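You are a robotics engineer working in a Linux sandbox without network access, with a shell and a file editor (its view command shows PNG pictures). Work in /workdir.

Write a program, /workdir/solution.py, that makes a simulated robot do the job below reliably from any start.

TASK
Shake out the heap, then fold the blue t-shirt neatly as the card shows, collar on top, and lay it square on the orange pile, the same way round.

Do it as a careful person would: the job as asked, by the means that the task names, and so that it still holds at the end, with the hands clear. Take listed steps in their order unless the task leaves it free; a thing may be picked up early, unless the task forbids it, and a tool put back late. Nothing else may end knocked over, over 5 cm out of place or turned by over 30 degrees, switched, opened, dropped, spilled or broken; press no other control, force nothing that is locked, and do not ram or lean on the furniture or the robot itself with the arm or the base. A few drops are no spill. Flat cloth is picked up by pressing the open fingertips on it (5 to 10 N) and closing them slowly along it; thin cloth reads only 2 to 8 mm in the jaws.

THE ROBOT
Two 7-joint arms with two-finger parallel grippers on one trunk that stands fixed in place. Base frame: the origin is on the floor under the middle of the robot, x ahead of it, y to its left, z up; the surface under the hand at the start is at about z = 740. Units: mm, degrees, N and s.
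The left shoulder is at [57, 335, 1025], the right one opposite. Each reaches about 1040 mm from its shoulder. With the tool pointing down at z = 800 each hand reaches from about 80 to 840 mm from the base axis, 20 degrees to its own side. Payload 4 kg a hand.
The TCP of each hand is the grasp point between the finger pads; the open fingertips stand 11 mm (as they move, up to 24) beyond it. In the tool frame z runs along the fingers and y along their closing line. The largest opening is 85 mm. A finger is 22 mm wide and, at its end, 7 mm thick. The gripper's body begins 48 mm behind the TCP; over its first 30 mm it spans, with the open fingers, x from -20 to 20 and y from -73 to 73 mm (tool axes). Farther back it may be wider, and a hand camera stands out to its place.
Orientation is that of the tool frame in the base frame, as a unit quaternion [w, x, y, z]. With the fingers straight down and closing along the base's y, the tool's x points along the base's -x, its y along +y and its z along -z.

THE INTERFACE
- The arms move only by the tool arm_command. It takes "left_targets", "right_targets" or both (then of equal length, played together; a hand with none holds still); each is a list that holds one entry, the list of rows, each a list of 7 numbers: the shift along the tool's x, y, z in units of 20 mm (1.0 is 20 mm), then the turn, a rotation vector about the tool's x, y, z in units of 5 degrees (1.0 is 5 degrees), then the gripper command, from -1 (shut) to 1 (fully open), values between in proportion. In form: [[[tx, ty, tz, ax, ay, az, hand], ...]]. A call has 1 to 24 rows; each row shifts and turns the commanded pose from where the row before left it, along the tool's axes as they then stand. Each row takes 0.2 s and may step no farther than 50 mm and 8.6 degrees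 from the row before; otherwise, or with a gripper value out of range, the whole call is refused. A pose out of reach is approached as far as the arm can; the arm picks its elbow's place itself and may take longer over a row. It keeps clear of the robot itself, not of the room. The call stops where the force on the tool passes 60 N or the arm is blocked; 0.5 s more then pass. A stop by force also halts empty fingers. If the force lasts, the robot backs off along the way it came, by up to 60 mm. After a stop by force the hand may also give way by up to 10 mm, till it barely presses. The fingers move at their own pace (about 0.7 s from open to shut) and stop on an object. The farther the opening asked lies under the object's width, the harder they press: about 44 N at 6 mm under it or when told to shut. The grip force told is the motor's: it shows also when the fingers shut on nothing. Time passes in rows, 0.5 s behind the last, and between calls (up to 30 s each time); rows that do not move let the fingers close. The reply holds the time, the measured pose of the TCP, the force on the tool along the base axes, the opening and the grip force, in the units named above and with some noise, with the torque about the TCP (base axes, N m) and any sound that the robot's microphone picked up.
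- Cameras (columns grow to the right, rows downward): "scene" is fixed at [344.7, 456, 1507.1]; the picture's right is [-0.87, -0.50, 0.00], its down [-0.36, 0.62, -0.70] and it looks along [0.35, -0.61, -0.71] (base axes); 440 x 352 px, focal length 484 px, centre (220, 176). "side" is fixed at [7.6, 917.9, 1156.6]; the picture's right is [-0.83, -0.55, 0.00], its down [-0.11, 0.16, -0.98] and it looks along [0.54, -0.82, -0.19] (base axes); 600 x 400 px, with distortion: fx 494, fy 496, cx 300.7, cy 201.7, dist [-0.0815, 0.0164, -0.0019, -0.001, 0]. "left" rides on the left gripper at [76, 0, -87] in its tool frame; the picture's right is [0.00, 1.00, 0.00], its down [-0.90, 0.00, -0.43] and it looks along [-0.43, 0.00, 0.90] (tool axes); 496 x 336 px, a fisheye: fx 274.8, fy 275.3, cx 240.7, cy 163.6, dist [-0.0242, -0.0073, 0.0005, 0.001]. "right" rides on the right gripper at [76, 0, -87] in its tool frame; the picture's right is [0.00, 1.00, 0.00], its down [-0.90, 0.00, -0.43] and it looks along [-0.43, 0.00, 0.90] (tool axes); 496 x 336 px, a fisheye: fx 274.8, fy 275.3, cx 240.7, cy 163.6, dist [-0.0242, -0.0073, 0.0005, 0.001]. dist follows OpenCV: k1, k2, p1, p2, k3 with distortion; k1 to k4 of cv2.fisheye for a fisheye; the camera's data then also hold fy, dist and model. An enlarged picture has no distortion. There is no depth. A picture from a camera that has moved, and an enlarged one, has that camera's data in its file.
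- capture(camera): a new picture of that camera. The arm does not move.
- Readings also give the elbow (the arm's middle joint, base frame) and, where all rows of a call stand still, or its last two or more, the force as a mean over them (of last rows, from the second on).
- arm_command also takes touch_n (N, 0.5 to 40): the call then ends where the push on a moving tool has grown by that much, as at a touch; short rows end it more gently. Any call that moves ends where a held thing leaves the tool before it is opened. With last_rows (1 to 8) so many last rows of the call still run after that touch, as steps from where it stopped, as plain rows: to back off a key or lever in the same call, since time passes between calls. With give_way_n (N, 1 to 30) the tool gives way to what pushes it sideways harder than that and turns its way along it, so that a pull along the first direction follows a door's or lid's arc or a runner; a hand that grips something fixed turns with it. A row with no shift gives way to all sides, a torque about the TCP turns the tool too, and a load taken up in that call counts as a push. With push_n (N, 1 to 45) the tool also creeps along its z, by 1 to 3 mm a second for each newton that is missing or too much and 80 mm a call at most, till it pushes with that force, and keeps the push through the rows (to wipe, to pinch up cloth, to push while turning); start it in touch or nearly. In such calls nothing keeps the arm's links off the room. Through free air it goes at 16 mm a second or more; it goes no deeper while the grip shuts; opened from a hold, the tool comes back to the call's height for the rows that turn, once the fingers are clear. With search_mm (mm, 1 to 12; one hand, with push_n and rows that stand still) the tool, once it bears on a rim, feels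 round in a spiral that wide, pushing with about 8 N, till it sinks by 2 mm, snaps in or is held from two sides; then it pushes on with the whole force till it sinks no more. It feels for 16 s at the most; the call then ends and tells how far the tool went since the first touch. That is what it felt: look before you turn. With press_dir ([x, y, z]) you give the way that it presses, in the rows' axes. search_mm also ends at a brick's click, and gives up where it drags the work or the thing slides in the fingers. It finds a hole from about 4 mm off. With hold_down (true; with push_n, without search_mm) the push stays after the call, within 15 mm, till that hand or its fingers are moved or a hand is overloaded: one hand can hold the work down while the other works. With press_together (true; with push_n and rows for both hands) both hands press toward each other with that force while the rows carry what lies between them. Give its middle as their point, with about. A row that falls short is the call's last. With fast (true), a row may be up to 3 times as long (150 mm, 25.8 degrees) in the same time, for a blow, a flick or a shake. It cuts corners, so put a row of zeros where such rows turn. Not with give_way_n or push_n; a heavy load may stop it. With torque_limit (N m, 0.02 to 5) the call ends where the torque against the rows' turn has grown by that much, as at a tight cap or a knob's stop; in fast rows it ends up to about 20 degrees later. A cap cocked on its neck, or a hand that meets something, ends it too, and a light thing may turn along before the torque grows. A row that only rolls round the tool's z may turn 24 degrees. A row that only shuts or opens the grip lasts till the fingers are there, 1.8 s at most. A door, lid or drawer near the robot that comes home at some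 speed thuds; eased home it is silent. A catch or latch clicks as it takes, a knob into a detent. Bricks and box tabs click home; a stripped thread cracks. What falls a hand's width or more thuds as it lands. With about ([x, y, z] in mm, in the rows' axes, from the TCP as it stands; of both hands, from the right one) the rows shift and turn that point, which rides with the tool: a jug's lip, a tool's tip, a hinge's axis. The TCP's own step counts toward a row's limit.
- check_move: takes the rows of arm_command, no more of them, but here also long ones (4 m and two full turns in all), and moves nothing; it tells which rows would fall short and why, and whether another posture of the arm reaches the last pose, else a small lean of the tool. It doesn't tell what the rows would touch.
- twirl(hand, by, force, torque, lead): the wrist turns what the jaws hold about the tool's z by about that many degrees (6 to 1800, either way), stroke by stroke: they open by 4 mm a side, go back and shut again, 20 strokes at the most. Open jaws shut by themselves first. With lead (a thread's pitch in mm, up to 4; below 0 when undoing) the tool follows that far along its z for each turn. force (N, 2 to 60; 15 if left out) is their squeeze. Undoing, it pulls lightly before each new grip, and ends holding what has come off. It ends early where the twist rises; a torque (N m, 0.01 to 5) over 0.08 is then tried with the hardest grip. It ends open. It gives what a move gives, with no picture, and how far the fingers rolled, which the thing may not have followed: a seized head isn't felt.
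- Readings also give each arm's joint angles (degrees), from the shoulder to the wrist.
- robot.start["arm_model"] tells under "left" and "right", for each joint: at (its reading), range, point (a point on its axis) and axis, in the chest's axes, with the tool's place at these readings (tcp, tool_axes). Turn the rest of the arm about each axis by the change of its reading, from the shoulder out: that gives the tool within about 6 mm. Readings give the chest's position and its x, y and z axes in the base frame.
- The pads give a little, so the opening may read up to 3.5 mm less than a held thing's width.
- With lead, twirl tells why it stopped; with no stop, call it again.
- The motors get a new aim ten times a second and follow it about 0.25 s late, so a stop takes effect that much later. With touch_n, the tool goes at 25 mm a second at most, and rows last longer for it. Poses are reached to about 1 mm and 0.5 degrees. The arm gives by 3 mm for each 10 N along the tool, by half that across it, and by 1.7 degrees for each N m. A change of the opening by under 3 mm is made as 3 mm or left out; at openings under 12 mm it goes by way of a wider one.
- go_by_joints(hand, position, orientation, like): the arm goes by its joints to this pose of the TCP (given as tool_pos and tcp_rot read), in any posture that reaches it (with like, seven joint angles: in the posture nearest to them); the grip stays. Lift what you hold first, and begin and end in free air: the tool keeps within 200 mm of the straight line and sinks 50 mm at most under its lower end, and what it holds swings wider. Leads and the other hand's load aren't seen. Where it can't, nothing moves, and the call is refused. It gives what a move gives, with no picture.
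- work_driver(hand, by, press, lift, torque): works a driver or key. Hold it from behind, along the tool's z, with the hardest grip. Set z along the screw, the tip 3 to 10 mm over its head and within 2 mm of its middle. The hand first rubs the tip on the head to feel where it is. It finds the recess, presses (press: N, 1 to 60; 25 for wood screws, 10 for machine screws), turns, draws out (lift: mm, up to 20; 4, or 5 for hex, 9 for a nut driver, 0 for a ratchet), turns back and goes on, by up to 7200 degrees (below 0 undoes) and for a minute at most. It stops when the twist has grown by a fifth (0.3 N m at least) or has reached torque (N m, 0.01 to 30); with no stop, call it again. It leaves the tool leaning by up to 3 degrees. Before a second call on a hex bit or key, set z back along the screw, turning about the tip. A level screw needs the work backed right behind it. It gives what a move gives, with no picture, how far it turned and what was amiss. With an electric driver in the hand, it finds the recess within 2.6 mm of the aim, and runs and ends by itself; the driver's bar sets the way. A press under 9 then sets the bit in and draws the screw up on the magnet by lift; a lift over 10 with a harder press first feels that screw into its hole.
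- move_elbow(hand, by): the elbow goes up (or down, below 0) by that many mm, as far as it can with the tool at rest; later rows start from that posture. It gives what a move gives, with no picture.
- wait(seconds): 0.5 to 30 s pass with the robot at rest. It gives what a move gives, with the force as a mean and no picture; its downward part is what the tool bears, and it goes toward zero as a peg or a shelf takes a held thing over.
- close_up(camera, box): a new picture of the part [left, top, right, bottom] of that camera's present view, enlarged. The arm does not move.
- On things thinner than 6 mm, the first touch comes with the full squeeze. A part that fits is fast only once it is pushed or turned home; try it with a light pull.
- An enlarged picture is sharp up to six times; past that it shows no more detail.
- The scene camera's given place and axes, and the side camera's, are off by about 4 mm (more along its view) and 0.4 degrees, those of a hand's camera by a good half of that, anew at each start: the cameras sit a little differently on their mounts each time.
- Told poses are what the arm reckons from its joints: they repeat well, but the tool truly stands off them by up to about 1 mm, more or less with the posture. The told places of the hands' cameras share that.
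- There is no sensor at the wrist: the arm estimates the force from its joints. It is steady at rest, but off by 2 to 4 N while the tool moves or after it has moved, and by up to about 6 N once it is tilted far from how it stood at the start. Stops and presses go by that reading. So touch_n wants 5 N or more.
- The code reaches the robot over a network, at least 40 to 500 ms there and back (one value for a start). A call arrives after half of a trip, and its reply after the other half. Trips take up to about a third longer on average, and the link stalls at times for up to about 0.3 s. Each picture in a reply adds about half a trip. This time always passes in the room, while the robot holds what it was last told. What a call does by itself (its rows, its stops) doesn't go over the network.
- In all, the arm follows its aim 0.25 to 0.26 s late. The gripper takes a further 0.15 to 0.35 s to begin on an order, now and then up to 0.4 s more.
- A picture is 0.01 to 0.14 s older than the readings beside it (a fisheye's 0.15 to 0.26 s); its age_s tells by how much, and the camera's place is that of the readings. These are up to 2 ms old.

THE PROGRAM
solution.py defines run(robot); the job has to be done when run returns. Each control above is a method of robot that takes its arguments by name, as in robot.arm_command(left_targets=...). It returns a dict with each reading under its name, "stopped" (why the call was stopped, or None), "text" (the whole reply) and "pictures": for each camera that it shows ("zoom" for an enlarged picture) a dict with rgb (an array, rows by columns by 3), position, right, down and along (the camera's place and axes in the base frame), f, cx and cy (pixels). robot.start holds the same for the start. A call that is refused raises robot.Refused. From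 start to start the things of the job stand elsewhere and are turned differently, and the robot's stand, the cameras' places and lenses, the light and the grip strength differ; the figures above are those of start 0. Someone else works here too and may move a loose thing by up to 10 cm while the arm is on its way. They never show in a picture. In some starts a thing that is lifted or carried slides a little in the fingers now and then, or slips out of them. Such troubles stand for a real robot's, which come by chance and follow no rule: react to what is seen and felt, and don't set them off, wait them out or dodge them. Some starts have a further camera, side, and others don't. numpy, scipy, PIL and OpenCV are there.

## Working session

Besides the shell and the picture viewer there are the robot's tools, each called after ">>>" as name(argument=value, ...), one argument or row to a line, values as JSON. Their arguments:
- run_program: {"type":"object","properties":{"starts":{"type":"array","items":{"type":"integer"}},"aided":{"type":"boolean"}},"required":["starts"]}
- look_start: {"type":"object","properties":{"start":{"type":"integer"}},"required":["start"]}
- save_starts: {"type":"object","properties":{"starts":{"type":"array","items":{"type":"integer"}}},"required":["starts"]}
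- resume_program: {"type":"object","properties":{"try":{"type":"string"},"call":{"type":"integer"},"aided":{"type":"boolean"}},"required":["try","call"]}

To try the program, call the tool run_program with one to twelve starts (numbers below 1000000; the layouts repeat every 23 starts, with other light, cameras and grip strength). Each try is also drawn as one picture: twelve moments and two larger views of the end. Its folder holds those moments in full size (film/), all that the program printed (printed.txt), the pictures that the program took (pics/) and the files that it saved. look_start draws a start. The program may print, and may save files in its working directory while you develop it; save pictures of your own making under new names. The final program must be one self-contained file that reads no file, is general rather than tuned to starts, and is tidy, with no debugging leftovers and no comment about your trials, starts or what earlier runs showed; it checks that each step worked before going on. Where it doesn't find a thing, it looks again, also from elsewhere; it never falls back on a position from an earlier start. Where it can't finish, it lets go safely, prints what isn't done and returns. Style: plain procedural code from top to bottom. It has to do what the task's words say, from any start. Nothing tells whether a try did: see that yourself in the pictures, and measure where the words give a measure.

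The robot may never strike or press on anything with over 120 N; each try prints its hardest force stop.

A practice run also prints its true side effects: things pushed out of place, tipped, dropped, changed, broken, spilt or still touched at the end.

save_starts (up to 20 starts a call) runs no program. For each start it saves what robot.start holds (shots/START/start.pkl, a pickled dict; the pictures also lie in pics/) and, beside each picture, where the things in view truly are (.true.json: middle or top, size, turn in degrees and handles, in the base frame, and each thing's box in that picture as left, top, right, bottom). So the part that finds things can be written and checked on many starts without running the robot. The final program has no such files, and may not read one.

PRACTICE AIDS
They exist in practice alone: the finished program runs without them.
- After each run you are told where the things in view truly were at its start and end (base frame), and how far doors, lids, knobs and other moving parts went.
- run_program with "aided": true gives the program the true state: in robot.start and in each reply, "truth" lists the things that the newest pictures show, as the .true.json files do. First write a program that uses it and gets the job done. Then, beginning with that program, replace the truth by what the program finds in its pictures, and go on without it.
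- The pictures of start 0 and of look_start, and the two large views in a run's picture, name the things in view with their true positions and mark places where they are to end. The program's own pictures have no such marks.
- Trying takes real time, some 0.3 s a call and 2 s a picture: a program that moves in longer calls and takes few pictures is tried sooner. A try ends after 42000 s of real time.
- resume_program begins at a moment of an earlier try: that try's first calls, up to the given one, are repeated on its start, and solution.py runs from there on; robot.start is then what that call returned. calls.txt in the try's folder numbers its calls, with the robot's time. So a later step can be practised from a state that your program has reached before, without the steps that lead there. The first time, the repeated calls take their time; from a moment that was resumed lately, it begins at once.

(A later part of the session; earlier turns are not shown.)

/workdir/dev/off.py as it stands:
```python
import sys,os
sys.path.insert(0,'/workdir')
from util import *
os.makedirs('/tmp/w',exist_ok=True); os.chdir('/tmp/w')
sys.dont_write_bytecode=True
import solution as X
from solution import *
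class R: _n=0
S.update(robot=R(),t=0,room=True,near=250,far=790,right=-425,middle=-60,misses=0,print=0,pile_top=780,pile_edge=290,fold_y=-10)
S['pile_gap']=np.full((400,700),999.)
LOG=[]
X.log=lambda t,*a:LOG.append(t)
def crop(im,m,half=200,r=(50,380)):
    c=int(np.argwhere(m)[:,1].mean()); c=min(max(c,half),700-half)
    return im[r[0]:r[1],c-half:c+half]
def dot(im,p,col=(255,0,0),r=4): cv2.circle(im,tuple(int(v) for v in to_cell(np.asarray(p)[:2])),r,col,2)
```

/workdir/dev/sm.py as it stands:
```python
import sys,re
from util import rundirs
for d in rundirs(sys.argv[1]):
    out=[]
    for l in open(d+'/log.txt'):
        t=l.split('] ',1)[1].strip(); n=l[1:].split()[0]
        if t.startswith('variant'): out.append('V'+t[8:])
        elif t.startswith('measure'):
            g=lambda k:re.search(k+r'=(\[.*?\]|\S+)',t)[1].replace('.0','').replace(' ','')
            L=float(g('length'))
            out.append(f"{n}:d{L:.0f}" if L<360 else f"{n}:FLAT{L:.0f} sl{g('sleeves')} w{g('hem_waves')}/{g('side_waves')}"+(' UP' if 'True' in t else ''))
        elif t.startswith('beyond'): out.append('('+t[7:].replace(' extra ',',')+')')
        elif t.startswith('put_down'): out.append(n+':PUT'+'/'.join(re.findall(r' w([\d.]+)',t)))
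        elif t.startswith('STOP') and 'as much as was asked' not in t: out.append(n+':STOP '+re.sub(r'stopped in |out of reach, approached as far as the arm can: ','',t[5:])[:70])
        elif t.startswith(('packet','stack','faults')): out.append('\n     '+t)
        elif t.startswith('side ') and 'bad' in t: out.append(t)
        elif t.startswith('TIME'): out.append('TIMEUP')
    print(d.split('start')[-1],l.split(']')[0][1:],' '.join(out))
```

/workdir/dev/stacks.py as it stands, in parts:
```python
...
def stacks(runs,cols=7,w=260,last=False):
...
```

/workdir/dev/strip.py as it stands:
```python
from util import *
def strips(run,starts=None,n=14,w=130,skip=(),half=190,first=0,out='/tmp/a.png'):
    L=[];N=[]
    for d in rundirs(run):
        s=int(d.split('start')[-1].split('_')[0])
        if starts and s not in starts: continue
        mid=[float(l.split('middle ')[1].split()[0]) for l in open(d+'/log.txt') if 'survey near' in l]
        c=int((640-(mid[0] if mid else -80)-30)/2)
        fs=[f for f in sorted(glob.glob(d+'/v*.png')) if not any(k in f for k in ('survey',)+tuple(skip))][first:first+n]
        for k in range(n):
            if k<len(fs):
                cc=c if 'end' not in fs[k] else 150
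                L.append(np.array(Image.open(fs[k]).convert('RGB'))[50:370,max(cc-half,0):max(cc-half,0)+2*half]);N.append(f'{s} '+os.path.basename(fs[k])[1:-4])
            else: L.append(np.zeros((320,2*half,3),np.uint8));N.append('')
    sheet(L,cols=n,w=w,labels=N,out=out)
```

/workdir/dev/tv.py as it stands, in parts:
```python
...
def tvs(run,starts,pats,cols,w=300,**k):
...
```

>>> run_program(
  starts=[50,51,52,53,54,55,56,57,58,59,60,61],
  aided=true,
)

```text
start 50: the program ran to its end; ended at 335 s after 101 calls; force stops 0; side effects: none; picture: runs/024_start50/film.png
truly, at the start (base frame, mm): blue t-shirt middle [633.0, -66.0, 768.0], its own corners (two of the hem, then the upper outer ends) [[573.0, -39.0, 742.0], [589.0, -130.0, 742.0], [616.0, -161.0, 741.0], [600.0, 22.0, 741.0]], the middle of its top edge [729.0, -99.0, 742.0], 20% lying open; folded orange t-shirt middle [453.0, 392.0, 771.0], turned -83.0 degrees; folded orange t-shirt middle [465.0, 401.0, 750.0], turned -86.0 degrees
truly, at the end (base frame, mm): blue t-shirt middle [467.0, -10.0, 750.0], its own corners (two of the hem, then the upper outer ends) [[640.0, 117.0, 742.0], [622.0, -175.0, 749.0], [426.0, -233.0, 756.0], [417.0, 233.0, 754.0]], the middle of its top edge [494.0, 8.0, 746.0], 61% lying open

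start 51: the program ran to its end; ended at 320 s after 97 calls; force stops 0; side effects: none; picture: runs/024_start51/film.png
truly, at the start (base frame, mm): blue t-shirt middle [612.0, -11.0, 768.0], its own corners (two of the hem, then the upper outer ends) [[556.0, 23.0, 742.0], [560.0, -69.0, 742.0], [582.0, -103.0, 741.0], [591.0, 80.0, 741.0]], the middle of its top edge [702.0, -58.0, 742.0], 20% lying open; folded orange t-shirt middle [453.0, 393.0, 771.0], turned -103.0 degrees; folded orange t-shirt middle [463.0, 392.0, 750.0], turned -105.0 degrees
truly, at the end (base frame, mm): blue t-shirt middle [507.0, -55.0, 746.0], its own corners (two of the hem, then the upper outer ends) [[731.0, 18.0, 757.0], [725.0, -173.0, 752.0], [400.0, -263.0, 746.0], [407.0, -85.0, 753.0]], the middle of its top edge [331.0, -34.0, 742.0], 70% lying open

start 52: the program ran to its end; ended at 358 s after 109 calls; force stops 0; side effects: none; picture: runs/024_start52/film.png
truly, at the start (base frame, mm): blue t-shirt middle [588.0, -44.0, 768.0], its own corners (two of the hem, then the upper outer ends) [[527.0, -19.0, 742.0], [545.0, -109.0, 742.0], [572.0, -139.0, 741.0], [553.0, 43.0, 741.0]], the middle of its top edge [684.0, -76.0, 742.0], 20% lying open; folded orange t-shirt middle [450.0, 394.0, 771.0], turned -89.0 degrees; folded orange t-shirt middle [460.0, 398.0, 750.0], turned -91.0 degrees
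truly, at the end (base frame, mm): blue t-shirt middle [508.0, -33.0, 747.0], its own corners (two of the hem, then the upper outer ends) [[724.0, -3.0, 756.0], [723.0, -159.0, 750.0], [394.0, -239.0, 748.0], [391.0, -43.0, 745.0]], the middle of its top edge [340.0, 5.0, 745.0], 69% lying open

start 53: the program ran to its end; ended at 307 s after 97 calls; force stops 0; side effects: none; picture: runs/024_start53/film.png
truly, at the start (base frame, mm): blue t-shirt middle [589.0, -161.0, 768.0], its own corners (two of the hem, then the upper outer ends) [[524.0, -151.0, 742.0], [563.0, -234.0, 742.0], [596.0, -257.0, 741.0], [535.0, -84.0, 741.0]], the middle of its top edge [690.0, -170.0, 742.0], 20% lying open; folded orange t-shirt middle [443.0, 292.0, 771.0], turned -81.0 degrees; folded orange t-shirt middle [454.0, 303.0, 750.0], turned -84.0 degrees
truly, at the end (base frame, mm): blue t-shirt middle [450.0, 292.0, 794.0], its own corners (two of the hem, then the upper outer ends) [[518.0, 358.0, 787.0], [523.0, 259.0, 791.0], [494.0, 344.0, 798.0], [498.0, 241.0, 807.0]], the middle of its top edge [561.0, 308.0, 771.0], 27% lying open; folded orange t-shirt middle [442.0, 292.0, 771.0], turned -81.0 degrees; folded orange t-shirt middle [454.0, 303.0, 750.0], turned -84.0 degrees
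The shirt is folded and lies on the pile.

start 54: the program ran to its end; ended at 321 s after 100 calls; force stops 0; side effects: none; picture: runs/024_start54/film.png
truly, at the start (base frame, mm): blue t-shirt middle [653.0, -99.0, 768.0], its own corners (two of the hem, then the upper outer ends) [[600.0, -61.0, 742.0], [597.0, -153.0, 742.0], [616.0, -189.0, 741.0], [640.0, -7.0, 741.0]], the middle of its top edge [740.0, -153.0, 742.0], 20% lying open; folded orange t-shirt middle [421.0, 292.0, 771.0], turned -97.0 degrees; folded orange t-shirt middle [431.0, 288.0, 750.0], turned -100.0 degrees
truly, at the end (base frame, mm): blue t-shirt middle [418.0, 297.0, 793.0], its own corners (two of the hem, then the upper outer ends) [[504.0, 348.0, 792.0], [490.0, 248.0, 790.0], [470.0, 342.0, 793.0], [440.0, 225.0, 800.0]], the middle of its top edge [539.0, 276.0, 778.0], 28% lying open; folded orange t-shirt middle [421.0, 292.0, 771.0], turned -97.0 degrees; folded orange t-shirt middle [431.0, 288.0, 750.0], turned -100.0 degrees
The shirt is folded and lies on the pile.

start 55: the program ran to its end; ended at 282 s after 86 calls; force stops 0; side effects: none; picture: runs/024_start55/film.png
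truly, at the start (base frame, mm): blue t-shirt middle [598.0, -23.0, 768.0], its own corners (two of the hem, then the upper outer ends) [[547.0, 19.0, 742.0], [538.0, -73.0, 742.0], [555.0, -110.0, 741.0], [590.0, 70.0, 741.0]], the middle of its top edge [681.0, -82.0, 742.0], 21% lying open; folded orange t-shirt middle [418.0, 342.0, 771.0], turned -81.0 degrees; folded orange t-shirt middle [429.0, 353.0, 750.0], turned -84.0 degrees
truly, at the end (base frame, mm): blue t-shirt middle [477.0, -51.0, 747.0], its own corners (two of the hem, then the upper outer ends) [[664.0, 101.0, 742.0], [674.0, -209.0, 745.0], [406.0, -290.0, 751.0], [411.0, 192.0, 758.0]], the middle of its top edge [476.0, -45.0, 764.0], 67% lying open

start 56: the program ran to its end; ended at 288 s after 96 calls; force stops 0; side effects: none; picture: runs/024_start56/film.png
truly, at the start (base frame, mm): blue t-shirt middle [625.0, -125.0, 768.0], its own corners (two of the hem, then the upper outer ends) [[560.0, -126.0, 742.0], [613.0, -201.0, 742.0], [650.0, -218.0, 741.0], [559.0, -59.0, 741.0]], the middle of its top edge [727.0, -115.0, 742.0], 21% lying open; folded orange t-shirt middle [435.0, 340.0, 771.0], turned -89.0 degrees; folded orange t-shirt middle [445.0, 344.0, 750.0], turned -92.0 degrees
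truly, at the end (base frame, mm): blue t-shirt middle [433.0, 336.0, 794.0], its own corners (two of the hem, then the upper outer ends) [[514.0, 392.0, 789.0], [524.0, 281.0, 783.0], [462.0, 375.0, 790.0], [465.0, 280.0, 805.0]], the middle of its top edge [552.0, 337.0, 782.0], 28% lying open; folded orange t-shirt middle [435.0, 340.0, 771.0], turned -89.0 degrees; folded orange t-shirt middle [445.0, 344.0, 750.0], turned -92.0 degrees
The shirt is folded and lies on the pile.

start 57: the program ran to its end; ended at 283 s after 98 calls; force stops 0; side effects: none; picture: runs/024_start57/film.png
truly, at the start (base frame, mm): blue t-shirt middle [617.0, -69.0, 768.0], its own corners (two of the hem, then the upper outer ends) [[559.0, -38.0, 742.0], [569.0, -130.0, 742.0], [594.0, -162.0, 741.0], [591.0, 21.0, 741.0]], the middle of its top edge [711.0, -109.0, 742.0], 20% lying open; folded orange t-shirt middle [494.0, 394.0, 771.0], turned -85.0 degrees; folded orange t-shirt middle [506.0, 401.0, 750.0], turned -88.0 degrees
truly, at the end (base frame, mm): blue t-shirt middle [496.0, 393.0, 795.0], its own corners (two of the hem, then the upper outer ends) [[566.0, 435.0, 789.0], [552.0, 371.0, 789.0], [534.0, 425.0, 795.0], [541.0, 330.0, 806.0]], the middle of its top edge [617.0, 396.0, 770.0], 27% lying open; folded orange t-shirt middle [494.0, 394.0, 771.0], turned -85.0 degrees; folded orange t-shirt middle [506.0, 401.0, 750.0], turned -88.0 degrees
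The shirt is folded and lies on the pile.

start 58: the program ran to its end; ended at 339 s after 104 calls; force stops 0; side effects: fair tee is still touched; picture: runs/024_start58/film.png
truly, at the start (base frame, mm): blue t-shirt middle [620.0, -48.0, 768.0], its own corners (two of the hem, then the upper outer ends) [[570.0, -5.0, 742.0], [559.0, -96.0, 742.0], [576.0, -134.0, 741.0], [614.0, 45.0, 741.0]], the middle of its top edge [702.0, -108.0, 742.0], 20% lying open; folded orange t-shirt middle [481.0, 396.0, 771.0], turned -109.0 degrees; folded orange t-shirt middle [490.0, 399.0, 750.0], turned -112.0 degrees
truly, at the end (base frame, mm): blue t-shirt middle [506.0, -107.0, 752.0], its own corners (two of the hem, then the upper outer ends) [[561.0, -126.0, 766.0], [447.0, -344.0, 764.0], [548.0, -46.0, 773.0], [471.0, 105.0, 742.0]], the middle of its top edge [606.0, 10.0, 761.0], 41% lying open

start 59: the program ran to its end; ended at 350 s after 97 calls; force stops 0; side effects: none; picture: runs/024_start59/film.png
truly, at the start (base frame, mm): blue t-shirt middle [663.0, -152.0, 768.0], its own corners (two of the hem, then the upper outer ends) [[601.0, -131.0, 742.0], [626.0, -220.0, 742.0], [655.0, -248.0, 741.0], [623.0, -68.0, 741.0]], the middle of its top edge [762.0, -178.0, 742.0], 20% lying open; folded orange t-shirt middle [453.0, 295.0, 771.0], turned -90.0 degrees; folded orange t-shirt middle [463.0, 298.0, 750.0], turned -92.0 degrees
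truly, at the end (base frame, mm): blue t-shirt middle [542.0, -121.0, 745.0], its own corners (two of the hem, then the upper outer ends) [[765.0, -91.0, 756.0], [764.0, -247.0, 742.0], [434.0, -325.0, 751.0], [430.0, -156.0, 753.0]], the middle of its top edge [351.0, -87.0, 743.0], 70% lying open

start 60: the program ran to its end; ended at 369 s after 111 calls; force stops 0; side effects: none; picture: runs/024_start60/film.png
truly, at the start (base frame, mm): blue t-shirt middle [577.0, -137.0, 768.0], its own corners (two of the hem, then the upper outer ends) [[514.0, -121.0, 742.0], [544.0, -207.0, 742.0], [576.0, -234.0, 741.0], [531.0, -56.0, 741.0]], the middle of its top edge [677.0, -155.0, 742.0], 21% lying open; folded orange t-shirt middle [442.0, 295.0, 771.0], turned -95.0 degrees; folded orange t-shirt middle [452.0, 293.0, 750.0], turned -98.0 degrees
truly, at the end (base frame, mm): blue t-shirt middle [427.0, -69.0, 754.0], its own corners (two of the hem, then the upper outer ends) [[334.0, -52.0, 751.0], [332.0, -69.0, 751.0], [404.0, -33.0, 761.0], [396.0, -133.0, 749.0]], the middle of its top edge [322.0, -69.0, 742.0], 24% lying open

start 61: the program ran to its end; ended at 352 s after 99 calls; force stops 0; side effects: none; picture: runs/024_start61/film.png
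truly, at the start (base frame, mm): blue t-shirt middle [632.0, -79.0, 768.0], its own corners (two of the hem, then the upper outer ends) [[576.0, -44.0, 742.0], [579.0, -136.0, 742.0], [601.0, -171.0, 741.0], [612.0, 12.0, 741.0]], the middle of its top edge [722.0, -127.0, 742.0], 20% lying open; folded orange t-shirt middle [408.0, 394.0, 771.0], turned -91.0 degrees; folded orange t-shirt middle [418.0, 397.0, 750.0], turned -93.0 degrees
truly, at the end (base frame, mm): blue t-shirt middle [401.0, 393.0, 794.0], its own corners (two of the hem, then the upper outer ends) [[483.0, 436.0, 787.0], [479.0, 359.0, 787.0], [436.0, 438.0, 803.0], [425.0, 334.0, 797.0]], the middle of its top edge [527.0, 379.0, 780.0], 27% lying open; folded orange t-shirt middle [408.0, 394.0, 771.0], turned -91.0 degrees; folded orange t-shirt middle [418.0, 397.0, 750.0], turned -93.0 degrees
The shirt is folded and lies on the pile.
```

```bash
cd /workdir/dev; python3 sm.py 024; grep -hE "collar |sides off" ../runs/024_start5[0-9]/log.txt | head -0; for d in ../runs/024_*; do echo $d | sed 's/.*start//'; grep -E "side -?1 line|sides off|collar" $d/log.txt | cut -d']' -f2- | cut -c1-170; done
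```

```text
50 102 335s 6276r 70:d251 (100,6) 77:FLAT433 sl[241,244] w3/4 UP TIMEUP
51 98 319s 6004r 85:d275 (100,6) 92:FLAT417 sl[243,242] w6/2 TIMEUP
52 110 357s 6161r 54:d284 (43,20) 61:d337 (209,-4) 68:FLAT430 sl[239,211] w12/6 92:d304 93:PUT0.7/4.8 97:d305 (89,20) 104:FLAT411 sl[242,247] w9/2 TIMEUP
53 98 307s 5453r 53:d302 (127,6) 60:FLAT418 sl[244,245] w8/4 
     packet [ 391. -119.] az 0.2 204 x 178 fill 0.970 
     stack excess [-2. -3.] shift [13. -5.] turn 3.0 out 6 [[8.0, 8.0], [10.0, 5.0]] emblem [-11.   6.] 3616.0 bare 0.0 
     faults [] 98:PUT84.8/85.1
54 101 320s 5078r 56:d304 (86,20) 63:FLAT423 sl[237,228] w9/4 
     packet [ 418. -105.] az -0.7 211 x 180 fill 0.974 
     stack excess [4. 1.] shift [5. 7.] turn -2.3 out 9 [[8.0, 6.0], [8.0, 13.0]] emblem [-15.  -4.] 3640.0 bare 0.0 
     faults [] 101:PUT85.2/84.9
55 87 281s 6025r TIMEUP
56 97 288s 5066r 47:d306 48:PUT0.0/3.2 52:d314 (109,20) 59:FLAT433 sl[248,242] w9/14 
     packet [422. -59.] az -1.0 212 x 181 fill 0.948 
     stack excess [-1. -0.] shift [ 8. -6.] turn -1.7 out 4 [[6.0, 8.0], [8.0, 8.0]] emblem [-21.  -4.] 3444.0 bare 0.0 
     faults [] 97:PUT85.3/85.3
57 99 283s 4900r 54:d310 (100,20) 61:FLAT417 sl[248,228] w8/46 
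     packet [428. -14.] az 1.0 212 x 179 fill 0.949 
     stack excess [ 11. -12.] shift [12. -2.] turn -1.9 out 9 [[9.0, 5.0], [13.0, 5.0]] emblem [-5.  6.] 3796.0 bare 0.0 
     faults [] 99:PUT85.1/85.1
58 105 339s 6019r 54:d261 55:PUT0.0/2.3 59:d265 (100,6) 66:FLAT438 sl[248,243] w7/8 90:d316 (113,20) 97:FLAT426 sl[252,253] w3/4 TIMEUP
59 98 349s 6196r 54:d246 (100,6) 61:FLAT409 sl[243,230] w12/44 86:d253 (43,20) 92:FLAT428 sl[246,251] w10/2 TIMEUP
60 112 368s 6174r 55:d277 (100,6) 62:FLAT432 sl[245,221] w7/4 87:d304 (86,20) 94:FLAT424 sl[246,249] w7/4 TIMEUP
61 100 350s 5787r 55:d305 (89,20) 62:FLAT430 sl[240,252] w4/4 
     packet [423.  17.] az -4.9 214 x 185 fill 0.966 
     stack excess [ 6. -9.] shift [ 5. -3.] turn -2.4 out 6 [[8.0, 6.0], [10.0, 7.0]] emblem [-22.   1.] 3576.0 bare 0.0 
     faults [] 100:PUT85.2/85.2
50
51
 collar -6 misfit 3.0 slope -0.09
 collar -6 misfit 3.0 slope -0.09
52
 collar -2 misfit 2.0 slope -0.04
 collar 6 misfit 2.7 slope -0.11
 collar 6 misfit 2.7 slope -0.11
53
 collar -8 misfit 3.3 slope -0.06
 collar -8 misfit 3.3 slope -0.06
 side 1 line 87 left [71, 74, 77, 80, 81, 82, 83, 82, 83] right [-163, -168, -167, -166, -165, -164, -159, -220, -243]
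 side -1 line 89 left [75, 76, 79, 84, 87, 88, 91, 94, 99] right [-91, -94, -91, -87, -86, -81, -80, -77, -72]
 collar 12 misfit 1.7 slope -0.20
 sides off 4 wide -11 True
54
 collar -14 misfit 2.0 slope -0.07
 collar -14 misfit 2.0 slope -0.07
 side 1 line 85 left [95, 96, 97, 95, 96, 95, 91, 90, 89] right [-150, -152, -151, -150, -150, -149, -150, -188, -217]
 side -1 line 85 left [87, 90, 93, 93, 96, 99, 97, 96, 95] right [-90, -90, -87, -82, -77, -75, -72, -67, -67]
 collar 8 misfit 1.9 slope -0.15
 sides off -6 wide -13 True
55
56
 collar 6 misfit 1.7 slope -0.02
 collar 6 misfit 1.7 slope -0.02
 side 1 line 85 left [65, 72, 77, 83, 84, 87, 86, 87, 88, 89] right [-140, -155, -158, -159, -158, -157, -156, -225, -240, -179]
 side -1 line 85 left [69, 76, 83, 89, 92, 99, 102, 105, 110, 111] right [-82, -85, -82, -79, -76, -73, -70, -67, -60, -55]
 collar 28 misfit 1.9 slope -0.09
 sides off 6 wide -6 True
57
 collar -2 misfit 2.6 slope -0.06
 collar -2 misfit 2.6 slope -0.06
 side 1 line 85 left [87, 87, 89, 87, 87, 87, 83, 81, 83] right [-153, -153, -153, -153, -152, -152, -154, -198, -220]
 side -1 line 87 left [77, 79, 81, 83, 85, 85, 85, 85, 87] right [-101, -97, -99, -96, -94, -92, -86, -82, -80]
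 collar 4 misfit 1.5 slope -0.10
 sides off 2 wide -11 True
58
 collar 8 misfit 5.4 slope -0.17
 collar 2 misfit 4.6 slope -0.15
59
 collar -6 misfit 5.8 slope -0.09
 collar -4 misfit 2.0 slope 0.03
 collar -4 misfit 2.0 slope 0.03
60
 collar 0 misfit 4.6 slope -0.19
 collar 0 misfit 3.1 slope -0.10
 collar 0 misfit 3.1 slope -0.10
 side 1 line 85 left [73, 82, 85, 87, 88, 91, 90, 89, 88] right [-154, -157, -156, -156, -157, -158, -163, -226, -234]
 side -1 line 85 left [89, 96, 99, 101, 104, 107, 106, 109, 110] right [-64, -65, -68, -70, -65, -68, -65, -60, -57]
 collar 20 misfit 2.3 slope -0.17
 sides off -3 wide -10 True
61
 collar -4 misfit 1.9 slope -0.08
 collar -4 misfit 1.9 slope -0.08
 side 1 line 85 left [89, 91, 92, 93, 92, 91, 90, 89, 86, 85] right [-152, -154, -155, -154, -153, -154, -157, -221, -243, -182]
 side -1 line 86 left [89, 94, 96, 99, 102, 105, 106, 109, 112, 111] right [-92, -92, -87, -80, -77, -72, -69, -64, -61, -56]
 collar 26 misfit 1.6 slope -0.14
 sides off 2 wide -7 True
```

```bash
cd /workdir/dev; rm -f /tmp/a.png; python3 - <<E
from strip import *
strips(24,n=12,w=160,first=3,skip=('side','carry','half'))
E
```

```text
(no output)
```

View /tmp/a.png

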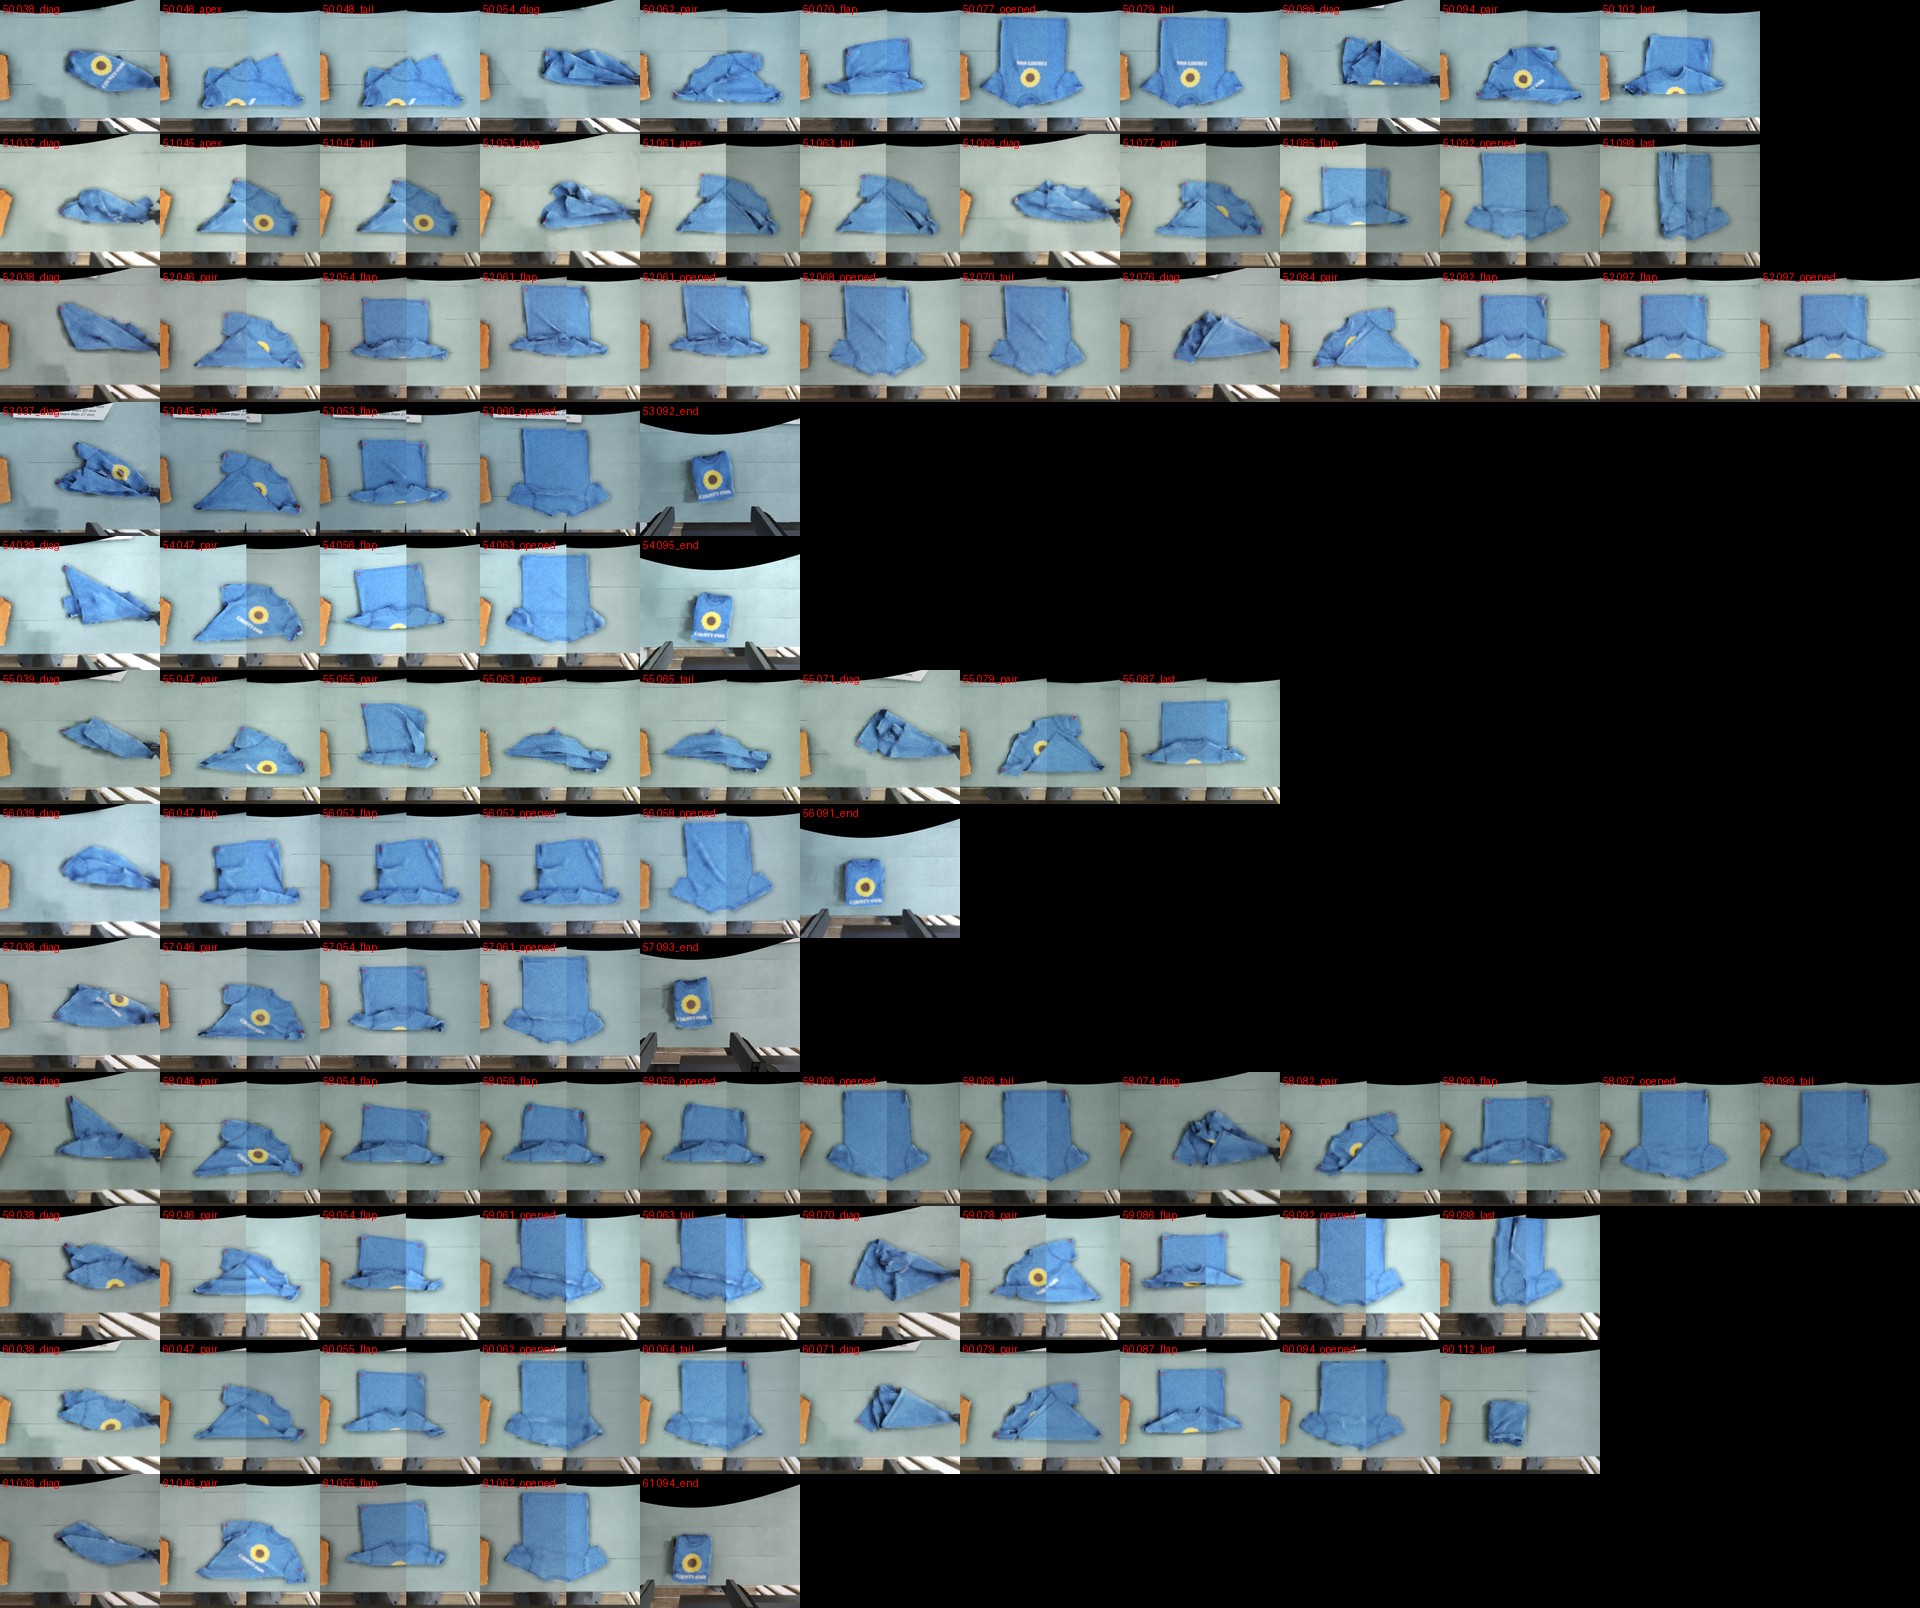

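```bash
cd /workdir/dev; cat stereo.py; for s in 53 54 56 57 61; do grep truth ../runs/024_start$s/log.txt | tail -1 | cut -c1-220; done; rm -f /tmp/a.png; python3 - <<E
from stacks import *
stacks([24],cols=5,w=380)
E
cp /tmp/a.png /tmp/b.png
```

```text
from util import *
def proj(p,P):
    rel=P-p['position']; z=rel@p['along']
    return np.stack([p['cx']+p['f']*(rel@p['right'])/z,p['cy']+p['f']*(rel@p['down'])/z],-1).astype(np.float32)
def heights(fa,fb,c,res=0.5,win=7):
    A,B=load(fa),load(fb)
    x,y=np.meshgrid(np.arange(c[0]+135,c[0]-135,-res),np.arange(c[1]+125,c[1]-125,-res),indexing='ij')
    zs=np.arange(770,835,1.5); cost=[]
    def hp(im):
        g=im.astype(np.float32).mean(2); g=cv2.GaussianBlur(g,(0,0),1.0)-cv2.GaussianBlur(g,(0,0),7); return g/np.sqrt(cv2.GaussianBlur(g*g,(0,0),10)+1)
    ga,gb=hp(A['rgb']),hp(B['rgb'])
    for z in zs:
        P=np.stack([x,y,np.full_like(x,z)],-1); u,v=proj(A,P),proj(B,P)
        a=cv2.remap(ga,u[...,0],u[...,1],1); b=cv2.remap(gb,v[...,0],v[...,1],1)
        cost.append(cv2.GaussianBlur(a*b,(0,0),win/res))
    cost=np.array(cost); H=zs[cost.argmax(0)]; conf=cost.max(0)
    H=cv2.medianBlur(H.astype(np.float32),5)
    u=proj(A,np.stack([x,y,np.full_like(x,802)],-1)); im=cv2.remap(A['rgb'],u[...,0],u[...,1],1)
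    return im,H,conf
def show_h(run,starts=None,first=False):
    L=[];N=[]
    for d in rundirs(run):
        s=int(d.split('start')[-1])
        z=sorted(glob.glob(d+'/pics/*zoom.png'))
        if len(z)<2 or (starts and s not in starts): continue
        c=[l for l in open(d+'/log.txt') if '] pile' in l][-1].split('pile [')[1].split(']')[0].split(); c=[float(v) for v in c]
        for k in (range(0,len(z),2) if first else [len(z)-2]):
            im,H,conf=heights(z[k],z[k+1],c)
            blue=(im[...,2].astype(int)-im[...,0]>35)|((im[...,0]>150)&(im[...,1]>140)&(im[...,2]<110)); blue=cv2.erode(cv2.morphologyEx(blue.astype(np.uint8),cv2.MORPH_CLOSE,np.ones((61,61))),np.ones((41,41)))>0
            h=cv2.applyColorMap(np.clip((H-785)*255/40,0,255).astype(np.uint8),cv2.COLORMAP_JET)[...,::-1].copy(); h[conf<0.15]=0
            q=np.percentile(H[blue&(conf>0.2)],[5,50,95]) if (blue&(conf>0.2)).any() else 0
            L+=[im,h];N+=[f'{s}',f'{np.round(q)}']
    return L,N
[92 303s 5446r] truth [[518,358,787],[523,259,791],[494,344,798],[498,241,807],[561,308,771]] 0.27 top814.0 [[341,358,796],[366,199,796],[579,226,787],[548,389,786]]
[95 316s 5070r] truth [[504,348,792],[490,248,790],[470,342,793],[440,225,800],[539,276,778]] 0.28 top814.0 [[311,226,798],[529,198,780],[538,357,791],[333,389,803]]
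[91 284s 5059r] truth [[514,392,789],[524,281,783],[462,375,790],[465,280,805],[552,337,782]] 0.28 top812.0 [[337,422,802],[342,248,797],[554,260,781],[546,415,781]]
[93 280s 4893r] truth [[566,435,789],[552,371,789],[534,425,795],[541,330,806],[617,396,770]] 0.27 top814.0 [[398,472,798],[408,300,798],[628,322,787],[612,480,780]]
[94 344s 5777r] truth [[483,436,787],[479,359,787],[436,438,803],[425,334,797],[527,379,780]] 0.27 top814.0 [[308,312,804],[520,300,779],[521,461,793],[311,477,786]]
53 092 turn  +3.0 [190. 233.] fill 0.860  +5/ 8/ 3  -6/ 1/159 -16/ 4/ 7  -3/ 7/12
54 095 turn  -2.3 [191. 235.] fill 0.903  +6/ 3/ 3  -2/10/ 7  -4/ 2/ 7  -8/ 2/ 3
56 091 turn  -1.7 [190. 230.] fill 0.864  +6/ 3/ 8  -9/ 4/ 5  -8/ 1/ 7  +4/ 3/64
57 093 turn  -1.9 [177. 241.] fill 0.872  +8/10/ 4  -8/ 2/151 -10/ 3/10  -4/ 1/ 5
61 094 turn  -2.4 [181. 238.] fill 0.927  +4/ 5/ 8 -10/ 4/ 7  -3/ 2/ 4  -2/ 2/ 5
```

View /tmp/b.png

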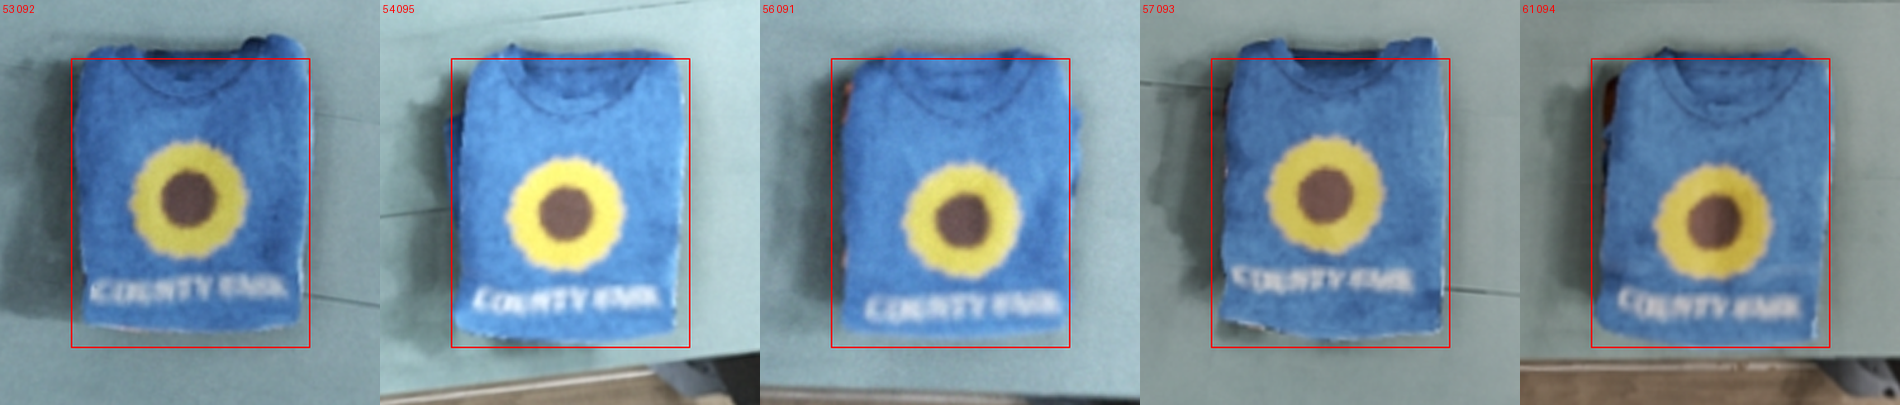

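```bash
cd /workdir/dev; for s in 56 60 61 57; do echo == $s; grep -B12 -A1 "side -1 line" ../runs/024_start$s/log.txt | grep -E "truth|pinch|turned|measure" | cut -c1-210; done; rm -f /tmp/a.png; python3 - <<E
from tv import *
tvs(24,[53,54,56,57,60,61],['side','half','carry'],4,w=400,half=140,r=(70,340))
E
```

```text
== 56
[59 190s 3348r] truth [[726,93,742],[717,-193,741],[411,-326,750],[384,151,749],[315,-92,742]] 0.94 top760.0 
[59 190s 3348r] measure hem=[736.0, -58.0] az=5.0 misfit=4.0 length=433.0 hem_waves=9.0 side_waves=14.0 shoulders=[402.0, 406.0] sleeves=[248.0, 242.0] face_up=False
[60 196s 3417r] pinch l:[406,140,742] F11 w2.0 j[23,38,-8,117,12,25,-44] r:[713,79,745] F6 w2.0 j[29,73,-22,36,32,63,-42]
[61 199s 3500r] turned l:[425,-127,750] F2 w2.0 j[50,45,-2,102,8,14,-63] r:[719,-18,751] F2 w2.0 j[-4,67,-42,69,25,32,-21]
[65 206s 3586r] truth [[727,-48,752],[718,-191,742],[413,-323,749],[408,-143,751],[316,-92,742]] 0.7 top762.0 
[66 213s 3678r] pinch l:[424,-305,748] F7 w2.0 j[77,62,6,72,55,36,-103] r:[720,-175,745] F8 w5.2 j[1,61,-28,68,36,48,-32]
[67 217s 3797r] turned l:[404,-37,752] F0 w2.0 j[14,47,-35,110,34,18,-52] r:[713,-115,753] F2 w4.8 j[21,68,-20,46,41,72,-40]
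[71 223s 3896r] truth [[726,-46,752],[716,-97,761],[401,-20,766],[401,-123,750],[311,-67,742]] 0.47 top778.0 
== 60
[94 314s 5464r] truth [[716,51,745],[717,-253,742],[381,-336,748],[401,146,743],[308,-87,742]] 0.92 top761.0 
[94 314s 5464r] measure hem=[721.0, -99.0] az=-2.0 misfit=3.0 length=424.0 hem_waves=7.0 side_waves=4.0 shoulders=[387.0, 396.0] sleeves=[246.0, 249.0] face_up=False
[95 321s 5534r] pinch l:[414,137,742] F11 w1.9 j[22,39,-10,115,16,27,-42] r:[699,45,743] F3 w1.5 j[27,73,-22,34,28,69,-43]
[96 324s 5609r] turned l:[404,-137,749] F2 w1.9 j[51,45,-4,101,12,15,-63] r:[696,-61,750] F-0 w1.5 j[-5,65,-39,69,20,40,-24]
[100 331s 5688r] truth [[714,-83,759],[713,-255,742],[379,-332,748],[385,-151,752],[308,-90,744]] 0.69 top772.0 
[101 338s 5733r] pinch l:[396,-314,748] F8 w1.9 j[78,60,4,76,56,33,-100] r:[699,-234,743] F6 w3.0 j[-4,60,-28,70,34,50,-32]
[102 341s 5815r] turned l:[403,-43,753] F-1 w1.9 j[12,49,-38,108,34,21,-46] r:[701,-139,752] F-1 w3.0 j[19,66,-19,52,40,69,-47]
[106 348s 5891r] truth [[714,-68,759],[714,-118,757],[398,-26,768],[384,-130,753],[308,-68,743]] 0.46 top773.0 
== 61
[62 233s 3887r] truth [[725,157,747],[728,-153,746],[394,-253,746],[407,223,744],[316,-15,742]] 0.96 top760.0 
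[62 233s 3887r] measure hem=[733.0, -2.0] az=1.0 misfit=3.0 length=430.0 hem_waves=4.0 side_waves=4.0 shoulders=[386.0, 409.0] sleeves=[240.0, 252.0] face_up=False
[63 241s 3956r] pinch l:[416,213,742] F10 w2.4 j[15,36,-4,120,5,23,-24] r:[714,139,746] F5 w1.9 j[38,74,-15,33,34,59,-53]
[64 245s 4076r] turned l:[421,-55,750] F1 w2.4 j[46,41,-1,108,1,15,-49] r:[715,34,751] F-1 w1.9 j[13,76,-37,33,18,68,-26]
[68 252s 4176r] truth [[734,25,756],[728,-154,743],[397,-250,746],[419,-72,749],[318,-15,742]] 0.73 top762.0 
[69 260s 4245r] pinch l:[412,-236,747] F9 w1.9 j[78,54,12,88,48,24,-97] r:[715,-139,742] F4 w2.4 j[8,70,-27,43,27,71,-26]
[70 264s 4349r] turned l:[406,38,752] F1 w1.9 j[2,46,-37,116,29,18,-37] r:[711,-47,753] F-0 w1.9 j[28,72,-16,35,35,76,-43]
[74 272s 4454r] truth [[732,25,756],[721,-43,754],[397,56,759],[413,-37,756],[315,13,742]] 0.5 top781.0 
== 57
[61 186s 3221r] truth [[729,153,751],[729,-149,742],[395,-229,756],[401,224,744],[325,-21,742]] 0.91 top769.0 
[61 186s 3221r] measure hem=[729.0, 1.0] az=3.0 misfit=3.0 length=417.0 hem_waves=8.0 side_waves=46.0 shoulders=[383.0, 399.0] sleeves=[248.0, 228.0] face_up=False
[62 193s 3288r] pinch l:[413,213,743] F8 w2.2 j[13,36,-7,120,10,24,-30] r:[715,139,746] F5 w2.2 j[37,74,-16,34,34,58,-51]
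[63 196s 3365r] turned l:[425,-68,750] F1 w2.2 j[45,42,-3,107,5,14,-54] r:[719,36,752] F-2 w2.2 j[13,76,-35,31,16,68,-22]
[67 202s 3445r] truth [[733,30,757],[727,-151,742],[397,-228,755],[416,-86,747],[325,-23,742]] 0.68 top768.0 
[68 208s 3511r] pinch l:[403,-219,748] F7 w3.7 j[77,53,10,92,55,24,-104] r:[713,-136,742] F7 w2.2 j[9,69,-25,44,26,70,-24]
[69 210s 3605r] turned l:[393,3,753] F2 w3.7 j[8,46,-38,115,35,18,-49] r:[707,-50,753] F1 w2.2 j[29,73,-14,33,33,78,-40]
[73 218s 3688r] truth [[735,21,757],[723,-46,753],[394,18,762],[415,-79,751],[325,-17,742]] 0.48 top778.0 
```

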